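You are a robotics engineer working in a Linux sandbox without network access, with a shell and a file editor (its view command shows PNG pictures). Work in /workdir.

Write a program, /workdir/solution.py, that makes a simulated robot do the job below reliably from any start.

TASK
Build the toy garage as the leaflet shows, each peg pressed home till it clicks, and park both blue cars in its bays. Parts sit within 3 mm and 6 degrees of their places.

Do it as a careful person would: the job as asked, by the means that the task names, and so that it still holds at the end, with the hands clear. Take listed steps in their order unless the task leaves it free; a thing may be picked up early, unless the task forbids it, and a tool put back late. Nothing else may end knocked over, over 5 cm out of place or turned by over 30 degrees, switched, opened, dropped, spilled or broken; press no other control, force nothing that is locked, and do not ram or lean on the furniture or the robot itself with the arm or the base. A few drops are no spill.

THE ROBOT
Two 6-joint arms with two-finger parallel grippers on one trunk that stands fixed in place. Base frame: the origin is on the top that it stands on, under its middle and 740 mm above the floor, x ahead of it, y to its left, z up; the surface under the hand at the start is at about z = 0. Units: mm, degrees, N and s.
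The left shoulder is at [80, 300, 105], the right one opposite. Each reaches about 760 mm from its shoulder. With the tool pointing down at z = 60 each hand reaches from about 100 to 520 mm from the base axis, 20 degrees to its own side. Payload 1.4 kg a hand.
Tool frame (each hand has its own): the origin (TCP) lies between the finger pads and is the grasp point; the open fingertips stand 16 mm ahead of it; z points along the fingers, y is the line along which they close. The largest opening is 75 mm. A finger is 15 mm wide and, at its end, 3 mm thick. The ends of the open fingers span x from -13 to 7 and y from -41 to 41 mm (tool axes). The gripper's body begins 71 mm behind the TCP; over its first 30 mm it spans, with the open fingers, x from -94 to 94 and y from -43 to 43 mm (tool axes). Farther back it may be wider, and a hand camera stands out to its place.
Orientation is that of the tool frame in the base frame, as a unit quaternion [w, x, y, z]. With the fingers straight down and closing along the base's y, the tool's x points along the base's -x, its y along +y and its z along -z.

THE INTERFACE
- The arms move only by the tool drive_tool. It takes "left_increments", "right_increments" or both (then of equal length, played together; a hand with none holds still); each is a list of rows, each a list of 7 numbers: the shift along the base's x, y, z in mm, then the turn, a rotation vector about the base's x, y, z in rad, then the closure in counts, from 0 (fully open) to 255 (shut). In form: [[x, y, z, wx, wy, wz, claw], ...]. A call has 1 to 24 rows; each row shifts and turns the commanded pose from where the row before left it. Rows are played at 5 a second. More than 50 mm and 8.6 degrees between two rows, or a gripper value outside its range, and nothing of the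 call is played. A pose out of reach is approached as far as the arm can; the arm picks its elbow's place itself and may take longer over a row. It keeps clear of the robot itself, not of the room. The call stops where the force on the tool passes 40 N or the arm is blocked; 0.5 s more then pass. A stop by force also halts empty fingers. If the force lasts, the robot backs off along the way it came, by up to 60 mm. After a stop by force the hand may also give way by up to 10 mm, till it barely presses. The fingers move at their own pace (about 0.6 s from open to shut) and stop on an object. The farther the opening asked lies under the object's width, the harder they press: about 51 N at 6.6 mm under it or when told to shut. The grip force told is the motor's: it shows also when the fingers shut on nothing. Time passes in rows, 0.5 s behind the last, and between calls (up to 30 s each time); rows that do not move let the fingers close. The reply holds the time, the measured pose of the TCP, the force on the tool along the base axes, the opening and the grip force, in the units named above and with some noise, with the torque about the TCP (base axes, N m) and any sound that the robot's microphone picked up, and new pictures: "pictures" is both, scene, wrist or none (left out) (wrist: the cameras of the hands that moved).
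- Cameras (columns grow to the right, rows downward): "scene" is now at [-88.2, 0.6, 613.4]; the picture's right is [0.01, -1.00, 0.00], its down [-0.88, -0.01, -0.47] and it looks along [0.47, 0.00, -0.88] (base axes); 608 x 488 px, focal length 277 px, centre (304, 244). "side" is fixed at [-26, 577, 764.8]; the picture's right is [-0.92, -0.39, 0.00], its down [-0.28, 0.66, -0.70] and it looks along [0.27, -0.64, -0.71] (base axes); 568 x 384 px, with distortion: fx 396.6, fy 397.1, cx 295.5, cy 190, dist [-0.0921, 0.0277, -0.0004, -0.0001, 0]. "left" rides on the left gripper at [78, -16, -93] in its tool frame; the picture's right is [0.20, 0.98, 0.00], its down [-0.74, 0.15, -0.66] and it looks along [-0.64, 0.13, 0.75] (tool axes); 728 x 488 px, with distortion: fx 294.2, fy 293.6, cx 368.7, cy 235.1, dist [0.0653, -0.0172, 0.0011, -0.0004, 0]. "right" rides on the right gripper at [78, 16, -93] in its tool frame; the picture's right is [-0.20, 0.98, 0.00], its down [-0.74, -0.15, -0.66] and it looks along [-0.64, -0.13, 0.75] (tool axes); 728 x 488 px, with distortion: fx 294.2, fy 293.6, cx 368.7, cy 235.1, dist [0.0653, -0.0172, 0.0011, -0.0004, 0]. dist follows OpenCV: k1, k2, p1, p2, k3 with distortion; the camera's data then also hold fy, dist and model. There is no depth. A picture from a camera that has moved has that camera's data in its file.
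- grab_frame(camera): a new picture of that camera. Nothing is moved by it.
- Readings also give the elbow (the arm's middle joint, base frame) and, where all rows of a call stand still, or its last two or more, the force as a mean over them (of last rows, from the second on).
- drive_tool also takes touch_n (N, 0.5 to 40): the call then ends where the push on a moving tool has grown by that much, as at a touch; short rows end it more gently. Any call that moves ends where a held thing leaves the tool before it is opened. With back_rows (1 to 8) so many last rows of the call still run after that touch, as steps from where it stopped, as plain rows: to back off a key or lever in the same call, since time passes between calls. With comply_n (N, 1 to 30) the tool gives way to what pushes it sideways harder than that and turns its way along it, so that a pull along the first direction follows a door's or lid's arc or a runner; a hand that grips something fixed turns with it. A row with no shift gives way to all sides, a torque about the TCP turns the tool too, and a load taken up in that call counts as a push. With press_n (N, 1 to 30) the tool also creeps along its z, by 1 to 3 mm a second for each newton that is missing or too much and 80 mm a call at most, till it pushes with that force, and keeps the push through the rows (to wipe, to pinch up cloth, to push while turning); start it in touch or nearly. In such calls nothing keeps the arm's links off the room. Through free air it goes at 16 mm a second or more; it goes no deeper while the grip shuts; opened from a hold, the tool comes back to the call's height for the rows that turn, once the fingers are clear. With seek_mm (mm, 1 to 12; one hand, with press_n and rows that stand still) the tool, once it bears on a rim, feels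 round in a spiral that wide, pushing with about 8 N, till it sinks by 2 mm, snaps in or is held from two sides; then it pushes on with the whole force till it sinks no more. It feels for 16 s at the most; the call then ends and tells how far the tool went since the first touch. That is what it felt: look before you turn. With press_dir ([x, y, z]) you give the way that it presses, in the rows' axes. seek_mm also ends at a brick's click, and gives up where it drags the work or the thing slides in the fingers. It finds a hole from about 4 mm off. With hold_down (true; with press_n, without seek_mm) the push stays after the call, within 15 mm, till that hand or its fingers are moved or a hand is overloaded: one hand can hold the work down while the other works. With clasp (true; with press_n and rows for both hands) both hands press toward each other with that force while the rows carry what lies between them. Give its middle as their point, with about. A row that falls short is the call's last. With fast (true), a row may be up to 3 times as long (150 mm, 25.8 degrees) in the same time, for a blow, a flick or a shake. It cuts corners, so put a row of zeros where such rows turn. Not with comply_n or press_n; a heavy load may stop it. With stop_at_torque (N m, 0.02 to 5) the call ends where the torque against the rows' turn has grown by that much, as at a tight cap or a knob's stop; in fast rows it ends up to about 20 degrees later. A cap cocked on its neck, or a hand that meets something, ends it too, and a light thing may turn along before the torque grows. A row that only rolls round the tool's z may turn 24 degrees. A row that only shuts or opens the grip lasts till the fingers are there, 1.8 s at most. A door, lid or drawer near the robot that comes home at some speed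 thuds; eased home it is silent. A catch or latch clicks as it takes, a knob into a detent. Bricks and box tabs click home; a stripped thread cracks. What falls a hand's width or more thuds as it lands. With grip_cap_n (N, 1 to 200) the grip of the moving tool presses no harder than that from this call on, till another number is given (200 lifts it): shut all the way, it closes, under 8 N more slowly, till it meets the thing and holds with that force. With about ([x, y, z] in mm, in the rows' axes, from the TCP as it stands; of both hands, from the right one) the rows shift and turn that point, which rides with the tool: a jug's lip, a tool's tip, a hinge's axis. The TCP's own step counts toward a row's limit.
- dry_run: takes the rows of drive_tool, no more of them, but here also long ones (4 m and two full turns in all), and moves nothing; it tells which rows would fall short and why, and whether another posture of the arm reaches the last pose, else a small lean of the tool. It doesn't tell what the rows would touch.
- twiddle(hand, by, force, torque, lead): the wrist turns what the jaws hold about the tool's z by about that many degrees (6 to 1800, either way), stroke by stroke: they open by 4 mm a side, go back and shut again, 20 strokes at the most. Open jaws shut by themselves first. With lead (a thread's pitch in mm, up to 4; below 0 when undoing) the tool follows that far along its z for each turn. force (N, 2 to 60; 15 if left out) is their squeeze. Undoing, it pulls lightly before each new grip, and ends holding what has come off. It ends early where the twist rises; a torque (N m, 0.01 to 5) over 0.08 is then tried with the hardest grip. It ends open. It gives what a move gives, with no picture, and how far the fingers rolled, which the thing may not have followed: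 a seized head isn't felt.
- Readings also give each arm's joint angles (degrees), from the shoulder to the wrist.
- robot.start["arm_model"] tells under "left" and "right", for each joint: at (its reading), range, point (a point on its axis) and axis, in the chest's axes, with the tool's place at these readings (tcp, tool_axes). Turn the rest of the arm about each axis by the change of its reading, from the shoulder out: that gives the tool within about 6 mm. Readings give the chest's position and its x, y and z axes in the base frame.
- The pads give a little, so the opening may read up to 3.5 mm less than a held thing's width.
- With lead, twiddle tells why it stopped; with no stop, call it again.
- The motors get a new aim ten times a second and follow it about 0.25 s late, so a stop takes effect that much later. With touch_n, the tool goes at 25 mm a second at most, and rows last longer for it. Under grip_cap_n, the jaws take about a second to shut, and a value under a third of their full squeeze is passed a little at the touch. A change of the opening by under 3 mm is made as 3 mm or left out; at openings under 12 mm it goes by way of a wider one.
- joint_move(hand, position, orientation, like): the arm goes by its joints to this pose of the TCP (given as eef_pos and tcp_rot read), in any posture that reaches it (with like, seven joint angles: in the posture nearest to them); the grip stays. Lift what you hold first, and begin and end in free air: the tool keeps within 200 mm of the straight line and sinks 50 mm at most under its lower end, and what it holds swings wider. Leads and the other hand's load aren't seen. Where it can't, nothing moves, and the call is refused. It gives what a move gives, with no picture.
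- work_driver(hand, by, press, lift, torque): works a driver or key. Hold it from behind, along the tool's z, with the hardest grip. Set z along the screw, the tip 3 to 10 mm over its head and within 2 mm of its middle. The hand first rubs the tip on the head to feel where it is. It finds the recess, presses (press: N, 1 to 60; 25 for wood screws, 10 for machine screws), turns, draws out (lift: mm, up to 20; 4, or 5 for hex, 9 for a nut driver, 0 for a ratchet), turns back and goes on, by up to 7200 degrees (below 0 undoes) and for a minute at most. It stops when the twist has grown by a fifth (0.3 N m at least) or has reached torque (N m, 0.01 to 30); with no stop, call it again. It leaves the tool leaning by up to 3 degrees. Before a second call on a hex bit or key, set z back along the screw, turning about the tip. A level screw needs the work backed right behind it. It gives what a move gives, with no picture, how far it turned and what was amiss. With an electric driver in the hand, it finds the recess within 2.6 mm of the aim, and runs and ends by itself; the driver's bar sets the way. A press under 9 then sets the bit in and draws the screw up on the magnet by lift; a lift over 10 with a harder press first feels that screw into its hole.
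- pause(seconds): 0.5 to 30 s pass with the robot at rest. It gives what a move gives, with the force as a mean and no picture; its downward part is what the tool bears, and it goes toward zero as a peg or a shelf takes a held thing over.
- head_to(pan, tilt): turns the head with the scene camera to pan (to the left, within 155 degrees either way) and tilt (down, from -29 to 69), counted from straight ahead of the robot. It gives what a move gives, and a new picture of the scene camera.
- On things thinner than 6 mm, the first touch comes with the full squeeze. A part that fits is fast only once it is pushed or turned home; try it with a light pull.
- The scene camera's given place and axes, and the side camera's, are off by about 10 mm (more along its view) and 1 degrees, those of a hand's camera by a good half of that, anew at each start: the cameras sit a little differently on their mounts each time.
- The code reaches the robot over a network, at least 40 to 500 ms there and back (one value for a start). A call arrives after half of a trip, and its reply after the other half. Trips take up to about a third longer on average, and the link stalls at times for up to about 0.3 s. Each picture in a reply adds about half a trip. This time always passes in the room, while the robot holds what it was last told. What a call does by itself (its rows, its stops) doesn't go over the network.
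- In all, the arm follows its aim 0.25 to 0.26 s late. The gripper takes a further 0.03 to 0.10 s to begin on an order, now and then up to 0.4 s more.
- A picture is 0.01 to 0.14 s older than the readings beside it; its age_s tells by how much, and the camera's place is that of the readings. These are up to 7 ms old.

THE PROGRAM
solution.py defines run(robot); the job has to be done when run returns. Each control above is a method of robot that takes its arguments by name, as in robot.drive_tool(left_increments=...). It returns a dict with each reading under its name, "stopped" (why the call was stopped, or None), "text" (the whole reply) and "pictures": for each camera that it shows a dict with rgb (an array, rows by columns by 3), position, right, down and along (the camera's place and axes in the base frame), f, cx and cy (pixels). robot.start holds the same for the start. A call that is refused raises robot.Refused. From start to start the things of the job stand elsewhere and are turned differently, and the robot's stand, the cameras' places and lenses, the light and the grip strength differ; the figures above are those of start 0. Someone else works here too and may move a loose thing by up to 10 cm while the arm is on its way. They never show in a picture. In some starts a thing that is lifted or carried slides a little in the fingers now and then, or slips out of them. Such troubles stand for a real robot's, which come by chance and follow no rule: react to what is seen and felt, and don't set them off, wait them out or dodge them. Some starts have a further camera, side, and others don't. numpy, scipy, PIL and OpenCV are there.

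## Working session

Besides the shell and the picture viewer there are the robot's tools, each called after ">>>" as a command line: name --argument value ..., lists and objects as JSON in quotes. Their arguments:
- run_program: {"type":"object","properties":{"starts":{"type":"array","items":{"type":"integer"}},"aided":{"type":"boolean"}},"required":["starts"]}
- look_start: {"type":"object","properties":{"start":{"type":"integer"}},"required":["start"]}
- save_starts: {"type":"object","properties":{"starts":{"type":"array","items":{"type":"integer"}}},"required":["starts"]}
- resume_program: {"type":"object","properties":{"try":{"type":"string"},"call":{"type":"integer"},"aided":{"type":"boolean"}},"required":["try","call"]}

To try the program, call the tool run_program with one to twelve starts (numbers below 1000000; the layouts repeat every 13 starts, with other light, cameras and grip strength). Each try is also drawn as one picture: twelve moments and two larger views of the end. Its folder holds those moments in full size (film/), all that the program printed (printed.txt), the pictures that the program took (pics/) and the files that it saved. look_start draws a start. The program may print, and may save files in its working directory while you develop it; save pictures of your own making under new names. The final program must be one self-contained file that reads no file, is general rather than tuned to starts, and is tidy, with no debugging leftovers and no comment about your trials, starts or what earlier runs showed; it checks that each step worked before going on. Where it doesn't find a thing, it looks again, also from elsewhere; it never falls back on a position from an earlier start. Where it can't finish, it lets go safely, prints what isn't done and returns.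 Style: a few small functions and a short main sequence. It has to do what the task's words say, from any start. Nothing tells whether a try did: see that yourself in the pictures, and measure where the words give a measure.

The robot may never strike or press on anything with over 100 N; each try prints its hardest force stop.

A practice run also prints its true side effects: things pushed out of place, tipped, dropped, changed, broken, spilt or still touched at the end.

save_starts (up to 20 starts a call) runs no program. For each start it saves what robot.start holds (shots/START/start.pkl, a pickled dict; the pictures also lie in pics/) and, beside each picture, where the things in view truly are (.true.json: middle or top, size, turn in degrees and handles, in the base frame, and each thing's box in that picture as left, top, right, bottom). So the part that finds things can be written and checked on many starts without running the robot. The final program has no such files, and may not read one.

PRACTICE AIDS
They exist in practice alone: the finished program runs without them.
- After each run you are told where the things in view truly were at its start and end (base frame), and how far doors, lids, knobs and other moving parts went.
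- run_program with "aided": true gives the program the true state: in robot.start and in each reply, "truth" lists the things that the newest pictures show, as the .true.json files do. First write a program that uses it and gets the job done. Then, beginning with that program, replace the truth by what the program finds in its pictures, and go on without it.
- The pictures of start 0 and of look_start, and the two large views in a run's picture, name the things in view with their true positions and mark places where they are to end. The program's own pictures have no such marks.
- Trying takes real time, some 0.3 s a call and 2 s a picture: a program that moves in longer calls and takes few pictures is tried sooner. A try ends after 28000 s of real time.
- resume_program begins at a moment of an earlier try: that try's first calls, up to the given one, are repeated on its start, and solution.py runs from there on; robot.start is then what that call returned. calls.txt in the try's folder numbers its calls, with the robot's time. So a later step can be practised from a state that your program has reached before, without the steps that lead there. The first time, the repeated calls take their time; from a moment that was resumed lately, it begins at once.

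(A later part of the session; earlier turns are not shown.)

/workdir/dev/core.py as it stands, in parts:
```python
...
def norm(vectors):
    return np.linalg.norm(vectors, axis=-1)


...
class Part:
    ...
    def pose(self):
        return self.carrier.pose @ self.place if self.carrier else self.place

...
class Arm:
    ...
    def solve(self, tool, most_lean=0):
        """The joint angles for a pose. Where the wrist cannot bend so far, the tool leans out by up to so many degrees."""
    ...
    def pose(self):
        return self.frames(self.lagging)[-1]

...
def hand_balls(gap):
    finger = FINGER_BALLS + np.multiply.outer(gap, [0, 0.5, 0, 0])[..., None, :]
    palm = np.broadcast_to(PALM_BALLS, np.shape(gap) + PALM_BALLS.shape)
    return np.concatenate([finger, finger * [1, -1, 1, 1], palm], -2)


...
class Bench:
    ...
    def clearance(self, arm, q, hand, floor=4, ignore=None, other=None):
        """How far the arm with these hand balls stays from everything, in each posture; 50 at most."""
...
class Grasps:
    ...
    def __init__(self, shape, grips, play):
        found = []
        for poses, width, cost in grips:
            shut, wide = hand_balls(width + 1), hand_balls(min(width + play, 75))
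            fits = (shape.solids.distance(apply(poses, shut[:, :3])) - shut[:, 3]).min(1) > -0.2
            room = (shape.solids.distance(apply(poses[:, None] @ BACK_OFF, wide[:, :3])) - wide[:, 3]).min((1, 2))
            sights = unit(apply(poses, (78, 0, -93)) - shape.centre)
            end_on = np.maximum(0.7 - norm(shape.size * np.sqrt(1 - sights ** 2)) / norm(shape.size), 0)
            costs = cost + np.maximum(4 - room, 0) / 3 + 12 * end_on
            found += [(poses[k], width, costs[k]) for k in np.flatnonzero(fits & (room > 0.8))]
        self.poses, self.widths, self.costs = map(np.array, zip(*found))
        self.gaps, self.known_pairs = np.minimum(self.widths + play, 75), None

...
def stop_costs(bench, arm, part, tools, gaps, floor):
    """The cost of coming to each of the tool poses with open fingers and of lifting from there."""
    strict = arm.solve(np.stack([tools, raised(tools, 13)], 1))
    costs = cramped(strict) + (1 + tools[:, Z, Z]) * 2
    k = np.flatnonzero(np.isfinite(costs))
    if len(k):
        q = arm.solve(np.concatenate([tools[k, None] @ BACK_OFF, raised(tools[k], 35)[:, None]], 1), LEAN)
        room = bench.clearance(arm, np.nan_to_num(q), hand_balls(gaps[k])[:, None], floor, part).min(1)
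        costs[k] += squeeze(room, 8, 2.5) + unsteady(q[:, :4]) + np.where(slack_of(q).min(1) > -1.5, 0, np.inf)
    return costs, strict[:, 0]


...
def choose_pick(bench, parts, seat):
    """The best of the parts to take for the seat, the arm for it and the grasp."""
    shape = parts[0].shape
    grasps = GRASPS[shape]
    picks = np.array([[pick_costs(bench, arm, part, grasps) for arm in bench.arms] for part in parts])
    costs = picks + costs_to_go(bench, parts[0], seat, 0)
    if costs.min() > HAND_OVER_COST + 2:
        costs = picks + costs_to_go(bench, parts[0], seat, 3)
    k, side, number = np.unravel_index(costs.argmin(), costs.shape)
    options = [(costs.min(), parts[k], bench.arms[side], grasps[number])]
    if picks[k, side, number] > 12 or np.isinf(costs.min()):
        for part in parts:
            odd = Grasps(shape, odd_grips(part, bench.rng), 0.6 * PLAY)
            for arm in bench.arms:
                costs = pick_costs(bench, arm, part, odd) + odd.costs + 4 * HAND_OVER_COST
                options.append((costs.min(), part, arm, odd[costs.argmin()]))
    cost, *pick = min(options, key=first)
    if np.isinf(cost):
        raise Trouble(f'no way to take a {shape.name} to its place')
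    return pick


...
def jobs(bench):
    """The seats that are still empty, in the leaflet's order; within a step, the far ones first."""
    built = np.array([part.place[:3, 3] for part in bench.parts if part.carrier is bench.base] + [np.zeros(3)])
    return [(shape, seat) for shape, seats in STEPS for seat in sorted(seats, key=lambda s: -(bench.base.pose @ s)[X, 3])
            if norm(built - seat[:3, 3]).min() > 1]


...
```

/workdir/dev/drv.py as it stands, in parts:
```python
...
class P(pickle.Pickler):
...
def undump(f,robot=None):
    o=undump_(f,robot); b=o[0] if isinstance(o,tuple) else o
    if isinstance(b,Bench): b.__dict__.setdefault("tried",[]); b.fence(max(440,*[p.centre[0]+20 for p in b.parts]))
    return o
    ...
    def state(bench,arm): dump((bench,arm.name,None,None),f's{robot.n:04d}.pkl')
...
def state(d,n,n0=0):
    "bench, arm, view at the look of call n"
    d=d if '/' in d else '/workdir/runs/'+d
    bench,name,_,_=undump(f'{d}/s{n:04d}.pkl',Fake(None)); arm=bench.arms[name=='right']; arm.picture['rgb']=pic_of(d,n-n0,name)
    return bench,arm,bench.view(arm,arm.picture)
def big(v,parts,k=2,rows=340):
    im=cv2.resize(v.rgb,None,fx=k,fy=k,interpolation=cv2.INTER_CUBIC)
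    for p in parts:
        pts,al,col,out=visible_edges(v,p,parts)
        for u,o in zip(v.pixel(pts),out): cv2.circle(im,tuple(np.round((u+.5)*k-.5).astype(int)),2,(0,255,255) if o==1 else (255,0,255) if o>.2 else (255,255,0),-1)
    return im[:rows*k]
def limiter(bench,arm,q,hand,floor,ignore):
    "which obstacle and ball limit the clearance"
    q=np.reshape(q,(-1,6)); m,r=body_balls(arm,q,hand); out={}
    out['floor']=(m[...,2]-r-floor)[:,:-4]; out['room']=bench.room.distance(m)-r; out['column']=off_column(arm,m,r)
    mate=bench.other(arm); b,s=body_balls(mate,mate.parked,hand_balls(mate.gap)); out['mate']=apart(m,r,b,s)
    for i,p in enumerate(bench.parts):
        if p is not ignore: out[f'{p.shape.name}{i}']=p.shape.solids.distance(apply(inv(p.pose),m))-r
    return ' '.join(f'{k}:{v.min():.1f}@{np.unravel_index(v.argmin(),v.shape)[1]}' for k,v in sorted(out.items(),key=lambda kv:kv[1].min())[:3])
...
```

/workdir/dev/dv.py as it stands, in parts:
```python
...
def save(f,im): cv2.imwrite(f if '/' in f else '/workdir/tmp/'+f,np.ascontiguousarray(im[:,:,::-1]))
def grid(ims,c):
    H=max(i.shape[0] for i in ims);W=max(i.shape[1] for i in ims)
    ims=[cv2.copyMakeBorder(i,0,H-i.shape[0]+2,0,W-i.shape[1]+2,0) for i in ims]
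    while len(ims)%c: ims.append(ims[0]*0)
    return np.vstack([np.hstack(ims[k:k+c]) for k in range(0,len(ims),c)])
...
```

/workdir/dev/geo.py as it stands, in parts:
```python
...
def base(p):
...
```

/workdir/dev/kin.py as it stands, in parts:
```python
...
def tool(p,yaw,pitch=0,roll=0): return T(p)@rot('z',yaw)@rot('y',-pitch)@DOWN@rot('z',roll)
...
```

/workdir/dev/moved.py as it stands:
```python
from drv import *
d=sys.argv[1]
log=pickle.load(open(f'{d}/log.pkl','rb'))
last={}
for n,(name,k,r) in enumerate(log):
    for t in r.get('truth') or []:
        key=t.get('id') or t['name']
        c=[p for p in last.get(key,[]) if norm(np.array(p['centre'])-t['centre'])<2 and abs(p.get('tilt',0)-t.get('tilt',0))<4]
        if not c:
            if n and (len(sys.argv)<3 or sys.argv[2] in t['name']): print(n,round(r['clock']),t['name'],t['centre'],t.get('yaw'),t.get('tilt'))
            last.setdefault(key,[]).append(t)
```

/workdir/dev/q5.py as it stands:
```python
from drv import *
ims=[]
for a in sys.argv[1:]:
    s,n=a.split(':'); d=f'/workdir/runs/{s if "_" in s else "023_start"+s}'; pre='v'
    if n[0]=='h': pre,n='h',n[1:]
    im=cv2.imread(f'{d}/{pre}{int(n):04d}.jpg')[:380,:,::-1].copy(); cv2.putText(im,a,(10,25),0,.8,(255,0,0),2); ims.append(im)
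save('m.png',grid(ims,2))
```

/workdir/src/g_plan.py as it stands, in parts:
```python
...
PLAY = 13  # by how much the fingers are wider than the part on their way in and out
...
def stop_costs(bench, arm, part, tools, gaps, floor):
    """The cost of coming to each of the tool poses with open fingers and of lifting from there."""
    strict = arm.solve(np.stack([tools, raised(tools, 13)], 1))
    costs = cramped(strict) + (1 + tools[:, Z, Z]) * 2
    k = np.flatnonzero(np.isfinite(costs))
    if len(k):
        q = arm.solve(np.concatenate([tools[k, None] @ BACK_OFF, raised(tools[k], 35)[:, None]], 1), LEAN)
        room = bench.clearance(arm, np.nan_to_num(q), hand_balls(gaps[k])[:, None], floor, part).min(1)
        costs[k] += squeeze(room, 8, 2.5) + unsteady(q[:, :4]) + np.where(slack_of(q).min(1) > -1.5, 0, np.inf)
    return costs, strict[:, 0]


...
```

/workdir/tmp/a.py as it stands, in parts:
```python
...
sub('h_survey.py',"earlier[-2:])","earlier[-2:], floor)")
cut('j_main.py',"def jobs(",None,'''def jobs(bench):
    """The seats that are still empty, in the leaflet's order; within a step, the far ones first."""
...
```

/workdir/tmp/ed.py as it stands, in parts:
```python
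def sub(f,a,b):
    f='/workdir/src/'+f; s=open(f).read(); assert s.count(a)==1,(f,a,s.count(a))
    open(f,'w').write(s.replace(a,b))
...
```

```bash
cd /workdir/tmp; cat ed.py; cat > e1.py <<'EOF'
from ed import *
sub('j_main',"if norm(built - seat[:3, 3]).min() > 1]","if norm(built - seat[:3, 3]).min() > 10]")
sub('g_plan',"""            found += [(poses[k], width, costs[k]) for k in np.flatnonzero(fits & (room > 0.8))]
        self.poses, self.widths, self.costs = map(np.array, zip(*found))
""","""            found.append([values[fits & (room > 0.8)] for values in (poses, np.full(len(poses), width), costs)])
        self.poses, self.widths, self.costs = map(np.concatenate, zip(*found))
""")
sub('g_plan',"""                options.append((costs.min(), part, arm, odd[costs.argmin()]))
""","""                options += [(cost, part, arm, odd[number]) for number, cost in enumerate(costs)]
""")
sub('g_plan',"""        room = bench.clearance(arm, np.nan_to_num(q), hand_balls(gaps[k])[:, None], floor, part).min(1)
""","""        room = np.minimum(bench.clearance(arm, np.nan_to_num(q), hand_balls(gaps[k])[:, None], floor, part).min(1),
                          bench.clearance(arm, np.nan_to_num(q[:, 0]), hand_balls(widths[k]), floor, part))
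""")
EOF
grep -n "stop_costs" ../src/*.py ../dev/*.py | grep -v core.py; cat ../src/c_arm.py
```

```text
def sub(f,a,b):
    f='/workdir/src/'+f; s=open(f).read(); assert s.count(a)==1,(f,a,s.count(a))
    open(f,'w').write(s.replace(a,b))
def cut(f,a,b,new):
    f='/workdir/src/'+f; s=open(f).read(); assert s.count(a)==1,(f,a,s.count(a)); i=s.index(a); j=s.index(b,i+1) if b else len(s)
    open(f,'w').write(s[:i]+new+s[j:])
../src/g_plan.py:95:def stop_costs(bench, arm, part, tools, gaps, floor):
../src/g_plan.py:121:    costs, q = stop_costs(bench, arm, part, tools, np.tile(gaps, len(poses)), 4)
../src/g_plan.py:145:    costs = stop_costs(bench, arm, part, tools, grasps.gaps, part.lowest)[0]
../src/i_skills.py:202:    costs += stop_costs(bench, arm, part, tools, np.full(count, arm.leeway), 2)[0]
../dev/why.py:14:        print(arm.name,'seat ok',np.isfinite(c).sum(),'pick ok',[np.isfinite(stop_costs(bench,arm,p,p.pose@G.poses,G.gaps,p.lowest)[0]).sum() for p in parts])
../dev/why.py:19:            print('  ',g,c[t,g].round(1),'grasp',G.poses[g][:3,3].round(),'z',tool[:3,2],'q',q.round(),'stop',stop_costs(bench,arm,part,tool[None],G.gaps[[g]],4)[0].round(1),'press',press_costs(arm,q[None],sock).round(1),'give',norm(arm.frames(pr)[-1][:3,3]-tool[:3,3]).round(),'col',off_column(arm,*body_balls(arm,pr,hand_balls(20))).min().round(),'room',bench.clearance(arm,q[None],hand_balls(G.gaps[g]),4,part).round())
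../dev/y1.py:10:        c=stop_costs(bench,arm,part,tools,g.gaps,part.lowest)[0]
../dev/y3.py:39:        c=min(stop_costs(bench,arm,part,part.pose@g.poses,g.gaps,part.lowest)[0].min() for arm in bench.arms)
# ---------------------------------------------------------------- the arms

JOINT_AXES = (Z, Y, Y, Y, Z, X)
LINKS = [EYE, shift(20, 0, 105), shift(0, 0, 264) @ turn(Y, -90), shift(245, 0, 60), shift(74), EYE]
FLANGE = shift(166.3, 0, -44) @ turn(Y, 90)
JOINT_LOW, JOINT_HIGH = np.array([[-145, -85, 28, -85, -84, -114], [145, 112, 170, 85, 84, 114]])
LEAN = 20
BACKLASH = np.array([0.15, 0, 0, 0, 0, 0.1])
FRICTION = np.array([0.33, 0.3, 0.27, 0.6, 0.67, 0.58])  # how far a joint without load rests behind its command
JERK = np.array([0.11, 0.15, 0.15, 0.18, 0.12, 0.12])  # how far a small step of a joint may go amiss
TOUCH = 4.5  # a force that tells of contact
STIFFNESS = np.array([80e3, 80e3, 80e3, 10e3, 10e3, 10e3])  # N mm per rad
JOINT_SETS = np.arange(64)[:, None] >> np.arange(6) & 1
CAMERA_TURN = {1: (-34.34, -27.99, 74.71), -1: (-29.5, -36.21, 96.8)}


def chain(root, q):
    """The frames of the six joints and of the tool."""
    frames = [root]
    for k, (link, axis) in enumerate(zip(LINKS, JOINT_AXES)):
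        frames.append(frames[-1] @ link @ turn(axis, q[..., k]))
    return frames[1:] + [frames[-1] @ FLANGE]


def unchain(root, tool):
    """The joint angles for a pose of the tool; NaN where the arm is too short."""
    tool = inv(root) @ tool
    x, z = tool[..., :3, X], tool[..., :3, Z]
    wrist = tool[..., :3, 3] - 44 * x - 166.3 * z
    swing = np.arctan2(wrist[..., Y], wrist[..., X])
    cos, sin = np.cos(swing), np.sin(swing)
    sideways = np.arcsin(np.clip(cos * z[..., Y] - sin * z[..., X], -1, 1))
    pitch = np.arctan2(-z[..., Z], cos * z[..., X] + sin * z[..., Y])
    out, up = norm(wrist[..., :2]) - 20 - 74 * np.cos(pitch), wrist[..., Z] - 105 + 74 * np.sin(pitch)
    forearm = np.hypot(245, 60)
    bend = (out ** 2 + up ** 2 - 264 ** 2 - forearm ** 2) / (2 * 264 * forearm)
    bend = np.arccos(np.where(abs(bend) <= 1, bend, np.nan))
    shoulder = np.arctan2(out, up) - np.arctan2(forearm * np.sin(bend), 264 + forearm * np.cos(bend))
    elbow = bend + np.arctan2(60, 245)
    across = np.stack([-sin * np.cos(pitch), cos * np.cos(pitch), 0 * pitch], -1)
    upward = np.stack([cos * np.sin(pitch), sin * np.sin(pitch), np.cos(pitch)], -1)
    roll = np.arctan2((np.cross(upward, z) * x).sum(-1), -(upward * x).sum(-1))
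    return np.degrees(np.stack([swing, shoulder, elbow, pitch + np.pi / 2 - shoulder - elbow, sideways, roll], -1))


def slack_of(q):
    """Degrees left to the nearest joint limit; negative where there is no such posture."""
    return np.nan_to_num(np.minimum(q - JOINT_LOW, JOINT_HIGH - q), nan=-99).min(-1)


def jacobian(frames, point):
    """The shift of a point on the tool and the tool's turn, per degree of each joint (joints in rows)."""
    axes = np.stack([frame[..., :3, axis] for frame, axis in zip(frames, JOINT_AXES)], -2)
    levers = point[..., None, :] - np.stack([frame[..., :3, 3] for frame in frames[:6]], -2)
    return np.concatenate([np.radians(np.cross(axes, levers)), axes], -1)


def strain(frames, point, force):
    """How far each joint's command has to lead, so that the point pushes with that force."""
    return np.degrees(np.degrees(jacobian(frames, point)[..., :3] @ force) / STIFFNESS)


class Arm:
    """One arm. Joint angles are those it reads; poses are true ones, as far as its errors are known.

    errors: the twist of its foot, the offsets of its joints and the twist of its camera about the TCP;
    drift: a further correction, which holds only near the present posture.
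    """

    def __init__(self, robot, name, side):
        self.robot, self.name, self.side = robot, name, side
        self.foot = shift(60, 300 * side, 0)
        self.mount = twist([78, -16 * side, -93, *CAMERA_TURN[side]])
        self.errors, self.drift, self.sag, self.rubbing = np.zeros(18), EYE, np.zeros(6), FRICTION
        self.claw, self.heard, self.lagging = 0, '', None
        self.load, self.grasp, self.leeway = None, EYE, 75
        self.take(robot.start)
        self.aim = self.q

    def take(self, reply):
        """Notes the readings of a reply."""
        a, s = reply[self.name + '_joint angles'], -self.side
        pose = chain(self.foot, np.array([s * a[0], a[1], a[3], a[4], s * (90 - a[5]), s * a[6]]))[-1]
        told = shift(*reply[self.name + '_eef_pos'])
        told[:3, :3] = Rotation.from_quat(np.roll(reply[self.name + '_tcp_rot'], -1)).as_matrix()
        told[:3, :3] = between(pose, told, [0.5])[0, :3, :3]
        self.q = unchain(self.foot, told)
        self.lagging = np.clip(self.q if self.lagging is None else self.lagging, self.q - BACKLASH, self.q + BACKLASH)
        self.gap, self.force = reply[self.name + '_gripper_width'], np.array(reply[self.name + '_ft_force'])
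        self.picture = reply['pictures'].get(self.name)

    def frames(self, q):
        return chain(self.drift @ self.foot @ twist(self.errors[:6]), q + self.errors[6:12])

    def solve(self, tool, most_lean=0):
        """The joint angles for a pose. Where the wrist cannot bend so far, the tool leans out by up to so many degrees."""
        root, lean = self.drift @ self.foot @ twist(self.errors[:6]), 0
        q = unchain(root, tool) - self.errors[6:12]
        for _ in range(3 if np.any(most_lean) else 0):
            lean = np.clip(lean + 0.7 * np.nan_to_num(q[..., 3] - JOINT_HIGH[3] + 1), 0, most_lean)
            swing, leaning = turn(Z, np.nan_to_num(q[..., 0])), tool.copy()
            leaning[..., :3, :3] = (swing @ turn(Y, -lean) @ inv(swing) @ tool)[..., :3, :3]
            q = unchain(root, leaning) - self.errors[6:12]
        return q

    @property
    def pose(self):
        return self.frames(self.lagging)[-1]

    @property
    def camera(self):
        """The camera's pose in the tool's frame."""
        return twist(self.errors[12:]) @ self.mount

    def friction(self, q):
        """How far each joint rests behind its command; the arm's own weight adds to it."""
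        frames = chain(self.foot, q)
        return self.rubbing + abs(strain(frames, apply(frames[3], (30, 0, 0)), 28 * UPRIGHT)) * [0, 0.12, 0.12, 0.12, 0, 0]

    def spaced(self, postures, pace):
        """The way through the postures, in steps of at most pace mm; a low pace also keeps the joints slow."""
        way = [postures[0]]
        for q in postures[1:]:
            poses = chain(self.foot, np.linspace(way[-1], q, 9))[-1]
            far = norm(np.diff(poses[:, :3, 3], axis=0)).max() / pace
            turned = norm(rotvec(poses[1:] @ inv(poses[:-1]))).max() / min(7.5, pace / 4)
            count = int(max(8 * far, 8 * turned, abs(q - way[-1]).max() / (pace / 10) ** 2))
            way += list(np.linspace(way[-1], q, count + 2)[1:])
        return np.array(way)

    def drive(self, aims=(), still=1, beyond=2.7, **options):
        """Takes the command through these joint angles, up to so far beyond the usual limits, then rests for some rows."""
        way = self.spaced([self.aim, *np.clip(np.reshape(aims, (-1, 6)), JOINT_LOW - beyond, JOINT_HIGH + beyond)], 45)
        way = np.r_[way, np.tile(way[-1], (still, 1))]
        poses = chain(self.foot, way)[-1]
        steps = np.c_[np.diff(poses[:, :3, 3], axis=0), np.radians(rotvec(poses[1:] @ inv(poses[:-1])))]
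        for k in range(0, len(steps), 24):
            rows = {self.name + '_increments': [[*map(float, step), int(self.claw)] for step in steps[k:k + 24]]}
            try:
                if np.ptp(way[k:k + 25], axis=0).max() > 3 and 'fall short' in self.robot.dry_run(**rows)['text']:
                    if beyond > 0:
                        return self.drive(way[k + 1:], 0, -0.5, **options)
                    raise Trouble(f'the {self.name} arm cannot go that way')
                reply = self.robot.drive_tool(**rows, **options)
            except self.robot.Refused as refusal:
                raise Trouble(f'the {self.name} arm refuses: {refusal}')
            self.take(reply)
            self.heard += reply.get('heard', '')
            dbg_drive(self, rows, options, reply)  #dbg
            self.aim = self.q if reply['stopped'] else way[:k + 25][-1]
            if reply['stopped']:
                raise Trouble(f'the {self.name} arm was stopped: {reply["stopped"]}')

    def learn(self, heading):
        """Notes how far the joints that have just run this way rest behind their command."""
        if norm(self.force) < TOUCH:
            surprise = abs(heading) * (self.aim - self.q - self.sag - heading * self.friction(self.q))
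            self.sag = self.sag + 0.4 * surprise
            self.rubbing = np.clip(self.rubbing + 0.08 * heading * surprise, FRICTION - 0.3, FRICTION + 0.5)

    def follow(self, postures, pace):
        """Moves through the postures, each joint's command leading by what its friction and load take."""
        way = self.spaced([self.lagging, *postures], pace)
        heading = np.clip(np.diff(way, axis=0) / 0.05, -1, 1)
        self.drive(way[1:] + self.sag + heading * (self.friction(way[1:]) + BACKLASH), 2)
        self.learn(heading[-1] * (abs(way[-1] - way[-5:][0]) > 0.5))

    def line(self, tool, must=True):
        """Moves straight to a pose, or, unless it must get there, as far toward it as the joints allow."""
        count = int(norm(tool[:3, 3] - self.pose[:3, 3]) / 8) + 1
        way = self.solve(between(self.pose, tool, np.arange(1, count + 1) / count), LEAN)
        way = way[np.minimum.accumulate(slack_of(way)) > -3]
        if must and len(way) < count:
            raise Trouble(f'the {self.name} arm cannot reach so far')
        if len(way):
            self.follow(way, 12)

    def settle(self, tool, point, allowed, slant=(0, 0), tries=3):
        """Works off what friction has left of a move, by those joints that spoil least when they jerk.

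        allowed: how far the point (given in the tool's frame) and the turn may be off, along the world's axes;
        slant: the shift along x and y that may go with each mm of height.
        """
        gauge = np.diag(1 / np.array(allowed, float))
        gauge[Z, :2] = -np.divide(slant, allowed[:2])
        for _ in range(tries):
            here = apply(self.pose, point)
            miss = np.r_[apply(tool, point) - here, rotvec(tool @ inv(self.pose))] @ gauge
            slopes = jacobian(self.frames(self.lagging), here) @ gauge * JOINT_SETS[..., None]
            steps = np.linalg.solve(slopes @ slopes.swapaxes(1, 2) + 0.02 * np.eye(6), (slopes @ miss)[..., None])[..., 0]
            jerks = JERK * [1, 1, max(1, (75 / self.q[2]) ** 2), 1, 1, 1]
            left = ((miss - (steps[:, None] @ slopes)[:, 0]) ** 2).sum(1) + (slopes ** 2).sum(2) @ jerks ** 2
            if left[0] < max(1, left.min() + 0.3) or norm(self.force) > TOUCH:
                break
            step = steps[left.argmin()]
            heading = np.sign(step)
            step = step + (self.lagging - self.q + heading * BACKLASH) * abs(heading)
            lead, before = self.aim - self.q - self.sag, self.q
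            taut = self.q + self.sag + heading * np.maximum(self.friction(self.q), heading * lead)
            self.drive([taut, taut + step / 2, taut + step], 3)
            self.learn(heading * (heading * (self.q - before) > 0.25))

    def relax(self):
        self.drive([self.q + self.sag])

    def open(self, gap):
        self.claw = np.clip(round(255 - gap * 3.37), 0, 255)
        self.drive()

    def shut(self):
        """Shuts the fingers, again and again till they come no closer."""
        for _ in range(4):
            before = self.gap
            self.open(0)
            if self.gap > before - 0.5:
                break

    def forget(self):
        """Drops what holds only near the present posture. A lasting lag means that the command has crept."""
        self.drift, self.aim, self.sag = EYE, self.aim - 0.15 * self.sag, 0.85 * self.sag
```

```bash
cd /workdir/tmp; cat > e1.py <<'EOF'
from ed import *
sub('j_main.py',"if norm(built - seat[:3, 3]).min() > 1]","if norm(built - seat[:3, 3]).min() > 10]")
sub('g_plan.py',"""            found += [(poses[k], width, costs[k]) for k in np.flatnonzero(fits & (room > 0.8))]
        self.poses, self.widths, self.costs = map(np.array, zip(*found))
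""","""            found.append([values[fits & (room > 0.8)] for values in (poses, np.full(len(poses), width), costs)])
        self.poses, self.widths, self.costs = map(np.concatenate, zip(*found))
""")
sub('g_plan.py',"""                options.append((costs.min(), part, arm, odd[costs.argmin()]))
""","""                options += [(cost, part, arm, odd[number]) for number, cost in enumerate(costs)]
""")
sub('g_plan.py',"""        room = bench.clearance(arm, np.nan_to_num(q), hand_balls(gaps[k])[:, None], floor, part).min(1)
""","""        room = np.minimum(bench.clearance(arm, np.nan_to_num(q), hand_balls(gaps[k])[:, None], floor, part).min(1),
                          bench.clearance(arm, np.nan_to_num(q[:, 0]), hand_balls(gaps[k] - PLAY), floor, part))
""")
sub('g_plan.py',"coming to each of the tool poses with open fingers and of lifting from there","coming to each of the tool poses with open fingers, of shutting them and of lifting from there")
EOF
python e1.py; cd ..; python build.py; grep -n "checkpoint\|^[a-zA-Z]\|  gap" runs/025_start41/out.txt | head -30 | cut -c1-170; cat dev/plan.py
```

```text
15:== checkpoint 113 pump cpu 81 clock 309.6
16:pick pump [ 382.42 -121.03   12.55] right (np.int64(22), np.int64(35)) [-0.03  0.01 -1.  ]
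25:  gap 21.1 22 [-0.1  0.  -0.2]
30:hand over 16 [ 12.2   16.92 102.65  42.96  42.88  88.78]
39:  gap 14.5 16 [ 0.3 -0.5 -0.4]
43:seat left [-0.04 -0.25 -0.97] [  0.16  -0.17  33.93   0.28 165.16   0.16]
59:== checkpoint 177 pump cpu 105 clock 454.2
60:pick pump [ 409.13 -213.91   12.94] right (np.int64(22), np.int64(35)) [ 0.3  -0.12 -0.95]
69:  gap 23.8 22 [-0.4 -0.5 -0.6]
74:hand over 16 [ 50.65  -9.61 108.62  55.03   1.89  -6.05]
83:  gap 14.9 16 [-0.5  0.2 -0.3]
87:seat left [ 0.06  0.49 -0.87] [ -0.38  -0.11  33.59  -0.05 150.14   0.7 ]
103:== checkpoint 243 pillar cpu 114 clock 578.7
104:pick pillar [462.64 -17.36  45.49] left (np.int64(18), np.int64(31)) [ 0.5  -0.01 -0.86]
108:a pillar is not where it was
111:== checkpoint 259 pillar cpu 123 clock 618.5
112:pick pillar [462.49 -75.72  45.74] left (np.int64(18), np.int64(31)) [ 0.01 -0.71 -0.7 ]
116:a pillar is not where it was
119:== checkpoint 276 pillar cpu 130 clock 664.9
120:pick pillar [ 463.99 -133.44   43.1 ] left (np.int64(18), np.int64(31)) [ 0.02 -0.71 -0.71]
124:a pillar is not where it was
127:== checkpoint 298 pillar cpu 143 clock 722.2
128:pick pillar [461.56 -60.66  37.35] right (np.int64(18), np.int64(31)) [ 0.19  0.31 -0.93]
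137:  gap 0.0 18 [-0.3 -0.8 -0.4]
138:a pillar is not where it was
143:== checkpoint 332 pillar cpu 160 clock 801.0
144:pick pillar [468.91  21.07  22.04] right (np.int64(18), np.int64(31)) [ 0.01  0.43 -0.9 ]
151:a pillar is not where it was
154:== checkpoint 351 pillar cpu 169 clock 853.6
155:pick pillar [ 477.48 -156.25   13.92] right (np.int64(18), np.int64(31)) [-0.03  0.01 -1.  ]
# planner test without robot: perfect tracking, noisy grasps
from drv import *
import os
def cache():
    f='/workdir/tmp/pairs.pkl'; old=pickle.load(open(f,'rb')) if os.path.exists(f) else {}; new={}
    for s,g in GRASPS.items():
        key=(s.name,g.poses.round(3).tobytes(),g.gaps.tobytes())
        if key in old: g.known_pairs=old[key]
        new[key]=g.pairs()
    if set(new)!=set(old): pickle.dump(new,open(f,'wb'))
cache()
rng=np.random.default_rng(0); LOG=[]; S={}
core.BACKLASH[:]=0
def drive(self,aims=(),still=1,**o):
    aims=np.reshape(aims,(-1,6)); S['rows']+=len(aims)+still
    if len(aims): self.q=self.lagging=self.aim=aims[-1]
def follow(self,postures,pace):
    way=self.spaced([self.lagging,*postures],pace); b=S['bench']
    self.drive(way[1:])
def settle(self,tool,*a,**k):
    q=self.solve(tool)
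    if slack_of(q)>-3: self.drive([q])
def open_(self,gap):
    self.gap=gap if gap else self.leeway-PLAY-0.9 if self.leeway<75 else 47
Arm.drive,Arm.follow,Arm.settle,Arm.open,Arm.relax=drive,follow,settle,open_,lambda s:None
Arm.friction=lambda s,q:np.zeros(np.shape(q))
START=pickle.load(open('/workdir/shots/0/start.pkl','rb')); LENS={}
def look(s,arm):
    if arm.name not in LENS: g=arm.gap; arm.gap=75; LENS[arm.name]=View(START['pictures'][arm.name],arm,np.zeros((0,4))); arm.gap=g
    return LENS[arm.name]
Bench.look=look; Seating.cross_check=lambda *a:None
core.bearings=lambda bench,view,marks,rough=False:{p:(1,100) for p in marks}
core.track=lambda *a:1
core.check_car=lambda bench,view,car,seat:(setattr(car,'carrier',bench.base),setattr(car,'place',seat))
def check_load(bench,arm,views=(),doubts=None):
    if doubts is not None: arm.load.place=twist(rng.normal(size=6)*[1,0,1,0,1.2,0])@inv(arm.grasp)
core.check_load=check_load
def push(arm,tool,point,f): return True
core.push=push
Seating.lower=lambda s,h:(s.aim(),s.arm.line(raised(s.home,max(h,0))))
core.dbg=lambda *a:LOG.append(a)
def load(st):
    f=f'/workdir/tmp/b{st}.pkl'; T=truth_of(st)
    if os.path.exists(f): bench=undump(f)
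    else:
        bench=undump('/workdir/tmp/b1.pkl'); bench.parts=[p for p in bench.parts if p.shape in TRAYS]
    for shape in missing(bench):
        for t in T:
            if KINDS.get(t['name']) is shape and not any(p.shape is shape and norm(p.centre-t['centre'])<25 for p in bench.parts):
                p=truth_part(t); p.place=raised(p.place,-2)
                if t['tilt']>5: p.place=min((truth_part(t,sg).place for sg in (1,-1)),key=lambda M:abs(apply(M,shape.corners)[:,2].min()-3))
                bench.parts.append(p)
                if shape is BASE: bench.base=p
    for p in bench.parts: p.source=p.pose
    bench.mishaps=0; bench.middle=bench.base.centre[1]; bench.fence(max(440,*[p.centre[0]+20 for p in bench.parts]))
    for a in bench.arms: a.q=a.lagging=a.aim=a.parked; a.sag=np.zeros(6); a.__dict__.pop('friction',0); a.rubbing=FRICTION; a.load=None; a.gap=75; a.force=np.zeros(3)
    return bench
def job(bench,verbose=False):
    S['bench']=bench; S['rows']=0; out=[]
    for shape,seat in list(jobs(bench)):
        LOG.clear(); err=''
        for bench.mishaps in range(3):
            try: mount(bench,shape,seat); break
            except Trouble as e:
                err+=' !'+str(e)
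                if verbose: print(traceback.format_exc()[-700:]); [print(*l) for l in LOG]
        else:
            for a in bench.arms: a.load=None; a.q=a.lagging=a.aim=a.parked
            p=next(p for p in bench.parts if p.shape is shape and p.carrier is not bench.base); p.carrier,p.place=bench.base,seat; err+=' FAILED'
        d=[l for l in LOG if l[0]=='  direct']; h=sum(l[0]=='hand over' for l in LOG)
        out.append(f"{shape.name[:3]}{'H'*h}:{d[-1][2].min() if d else -1:.0f}{d[-1][1][0] if d else ''}{''.join(f'(w{l[1]} {l[3]:.1f} {l[4]:.1f} {l[2].round()})' for l in LOG if l[0]=='  watcher')}{err}")
    return ' '.join(out)
if __name__=='__main__':
    for a in sys.argv[1:]:
        st,_,yaw=a.partition(':'); bench=load(int(st.rstrip('v'))); t=time.time()
        rng=np.random.default_rng(int(os.environ.get('SEED',0))); bench.rng=np.random.default_rng(int(os.environ.get('SEED',0)))
        if yaw: bench.base.place=bench.base.place@turn(Z,float(yaw))
        print(a,'base',bench.base.centre[:2].round(),rotvec(bench.base.pose)[2].round(),job(bench,'v' in st),round(time.time()-t),flush=True)
```

```bash
cd /workdir/dev; cat > z1.py <<'EOF'
# what choose_pick does at a checkpoint
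from plan import *
for a in sys.argv[1:]:
    d,n=a.split(':'); bench=undump(f'/workdir/runs/{d}/cp{int(n):04d}.pkl'); shape,seat=jobs(bench)[0]; bench.mishaps=0
    loose=[p for p in bench.parts if p.shape is shape and not p.carrier]; t=time.time()
    try:
        part,arm,grip=choose_pick(bench,loose,bench.base.pose@seat); tool=part.pose@grip[0]; q=arm.solve(tool)
        print(a,part.centre,arm.name,grip[1:],tool[:3,3],tool[:3,2],limiter(bench,arm,q,hand_balls(grip[2]),part.lowest,part),'|',limiter(bench,arm,q,hand_balls(grip[1]),part.lowest,part),round(time.time()-t))
    except Trouble as e: print(a,e)
EOF
python z1.py 025_start41:177 025_start45:447; python q5.py 025_start41:185 025_start41:188 025_start45:439; ls ../runs/025_start41/v01[78]*
```

```text
025_start41:177 [ 409.13 -213.91   12.94] right (np.int64(22), np.int64(35)) [ 387.84 -213.17   27.47] [ 0.3  -0.12 -0.95] tray16:3.9@35 floor:5.5@0 sign7:8.2@98 | tray16:2.7@35 floor:6.5@0 sign7:8.2@98 2
025_start45:447 no way to take a ramp to its place
../runs/025_start41/v0184.jpg
../runs/025_start41/v0187.jpg[ WARN:0@1.145] global loadsave.cpp:275 findDecoder imread_('/workdir/runs/025_start41/v0185.jpg'): can't open/read file: check file path/integrity
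Traceback (most recent call last):
  File "/workdir/dev/q5.py", line 6, in <module>
    im=cv2.imread(f'{d}/{pre}{int(n):04d}.jpg')[:380,:,::-1].copy(); cv2.putText(im,a,(10,25),0,.8,(255,0,0),2); ims.append(im)
       ~~~~~~~~~~~~~~~~~~~~~~~~~~~~~~~~~~~~~~~~^^^^^^^^^^^^^
TypeError: 'NoneType' object is not subscriptable
```

```bash
cd /workdir/dev; sed -n 59,76p ../runs/025_start41/out.txt | cut -c1-200; ls ../runs/025_start41/ | grep "[hv]01[89]"; python q5.py 025_start41:184 025_start41:187 025_start41:h195 2>&1 | tail -1; python moved.py ../runs/025_start41 | sed -n 1,40p
```

```text
== checkpoint 177 pump cpu 105 clock 454.2
pick pump [ 409.13 -213.91   12.94] right (np.int64(22), np.int64(35)) [ 0.3  -0.12 -0.95]
  open 35.0 35
    [184] look right [ 0.39  2.74  2.85 -0.8   0.03  0.45] sign:1.00/52 pump:0.99/164 pillar:1.00/106 pillar:1.00/40 tray:0.83/30
      track pump [0.93 0.86 0.86 0.86 0.86] [-0.25  0.25  5.21  0.46  0.46 -0.01]
  line [-0.93  1.94 -1.78 -0.25 -0.43 -0.47] [-0.6  0.1  0.9]
    [187] look right [-0.02 -0.63  0.17  0.02 -0.11 -0.19] sign:1.00/39 pump:0.99/163 pillar:1.00/58 pillar:1.00/45 tray:0.93/27
      track pump [0.92 0.85 0.85 0.85 0.56] [-0.03 -0.01  0.77  0.14  0.03  0.01]
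  line [-0.11  0.83 -1.14 -0.17 -0.07 -0.21] [-0.5  1.   0.5]
  at grasp [-0.11  0.83 -1.14 -0.17 -0.07 -0.21] [-0.5  1.   0.5]
  gap 23.8 22 [-0.4 -0.5 -0.6]
      track pump [0.55 0.47 0.56 0.61 0.63] [-10.95  -0.35  -3.35  -0.98   7.54   0.25]
    [195] load right 0.70 slid [-10.38  -0.32  -1.87  -0.98   7.62   0.25] truth-mine [-0.22 -2.14 -3.31] tilt 91/99
  direct right [inf inf]
  via 6.118782360953544 7.652272108514596
hand over 16 [ 50.65  -9.61 108.62  55.03   1.89  -6.05]
      track pump [0.64 0.63 0.8  0.81 0.8 ] [ 5.92  0.42  3.94 -0.9  -6.1   1.6 ]
    [199] load right 0.88 slid [-4.19  0.1   0.98 -1.    1.51  1.53] truth-mine [-5.75 -0.1  -2.91] tilt 81/83
h0195.jpg
h0199.jpg
v0184.jpg
v0187.jpg
127 363 fuel pump [382.0, -122.0, 46.0] -178.0 90
130 371 fuel pump [404.0, -61.0, 129.0] -166.0 53
155 421 fuel pump [422.0, 263.0, 67.0] 88.0 3
157 424 fuel pump [416.0, 271.0, 66.0] 82.0 2
160 428 fuel pump [404.0, 275.0, 49.0] 82.0 0
163 432 fuel pump [408.0, 274.0, 49.0] 82.0 0
166 439 fuel pump [406.0, 274.0, 40.0] 83.0 2
168 441 fuel pump [405.0, 274.0, 38.0] 82.0 1
191 486 mini coupe [241.0, -52.0, 17.0] -89.0 0
191 486 mini coupe [268.0, -196.0, 17.0] -31.0 0
191 486 fuel pump [417.0, -214.0, 14.0] 93.0 89
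191 486 pillar [466.0, -15.0, 45.0] -89.0 0
191 486 pillar [467.0, -73.0, 45.0] -89.0 0
191 486 pillar [468.0, -131.0, 45.0] -89.0 0
191 486 pillar [469.0, -189.0, 45.0] -90.0 0
191 486 lamp post [401.0, -16.0, 38.0] -89.0 0
191 486 lamp post [402.0, -74.0, 38.0] -89.0 0
191 486 parking sign [334.0, -192.0, 36.0] -88.0 0
191 486 railing [223.0, -128.0, 9.0] 101.0 90
194 491 mini coupe [240.0, -50.0, 24.0] -90.0 6
194 491 mini coupe [263.0, -194.0, 38.0] -32.0 6
194 491 fuel pump [412.0, -214.0, 40.0] 93.0 91
194 491 pillar [465.0, -15.0, 49.0] -90.0 6
194 491 pillar [465.0, -73.0, 54.0] -90.0 6
194 491 pillar [465.0, -130.0, 60.0] -90.0 6
194 491 pillar [465.0, -188.0, 66.0] -91.0 6
194 491 lamp post [400.0, -16.0, 41.0] -90.0 6
194 491 lamp post [400.0, -73.0, 47.0] -90.0 6
194 491 parking sign [330.0, -189.0, 56.0] -89.0 6
194 491 railing [220.0, -126.0, 23.0] 100.0 91
197 500 mini coupe [241.0, -57.0, 17.0] -92.0 0
197 500 mini coupe [268.0, -188.0, 17.0] -26.0 0
197 500 fuel pump [263.0, -57.0, 140.0] 146.0 81
197 500 pillar [469.0, 15.0, 20.0] 88.0 96
197 500 pillar [467.0, -45.0, 32.0] -93.0 61
197 500 pillar [463.0, -108.0, 24.0] -94.0 73
197 500 pillar [481.0, -154.0, 13.0] -9.0 90
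197 500 lamp post [402.0, -34.0, 38.0] -90.0 0
197 500 lamp post [411.0, -53.0, 11.0] -108.0 89
197 500 parking sign [325.0, -194.0, 36.0] -91.0 0
```

```bash
cd /workdir/dev; cat > z2.py <<'EOF'
from drv import *
ims=[]
for a in sys.argv[1:]:
    d,n=a.split(':'); bench,arm,v=state(d,int(n)); ims.append(big(v,bench.parts,2,300)[:,300:1200])
save('m.png',grid(ims,2))
EOF
python z2.py 025_start41:184 025_start41:187 025_start41:195
```

```text
(no output)
```

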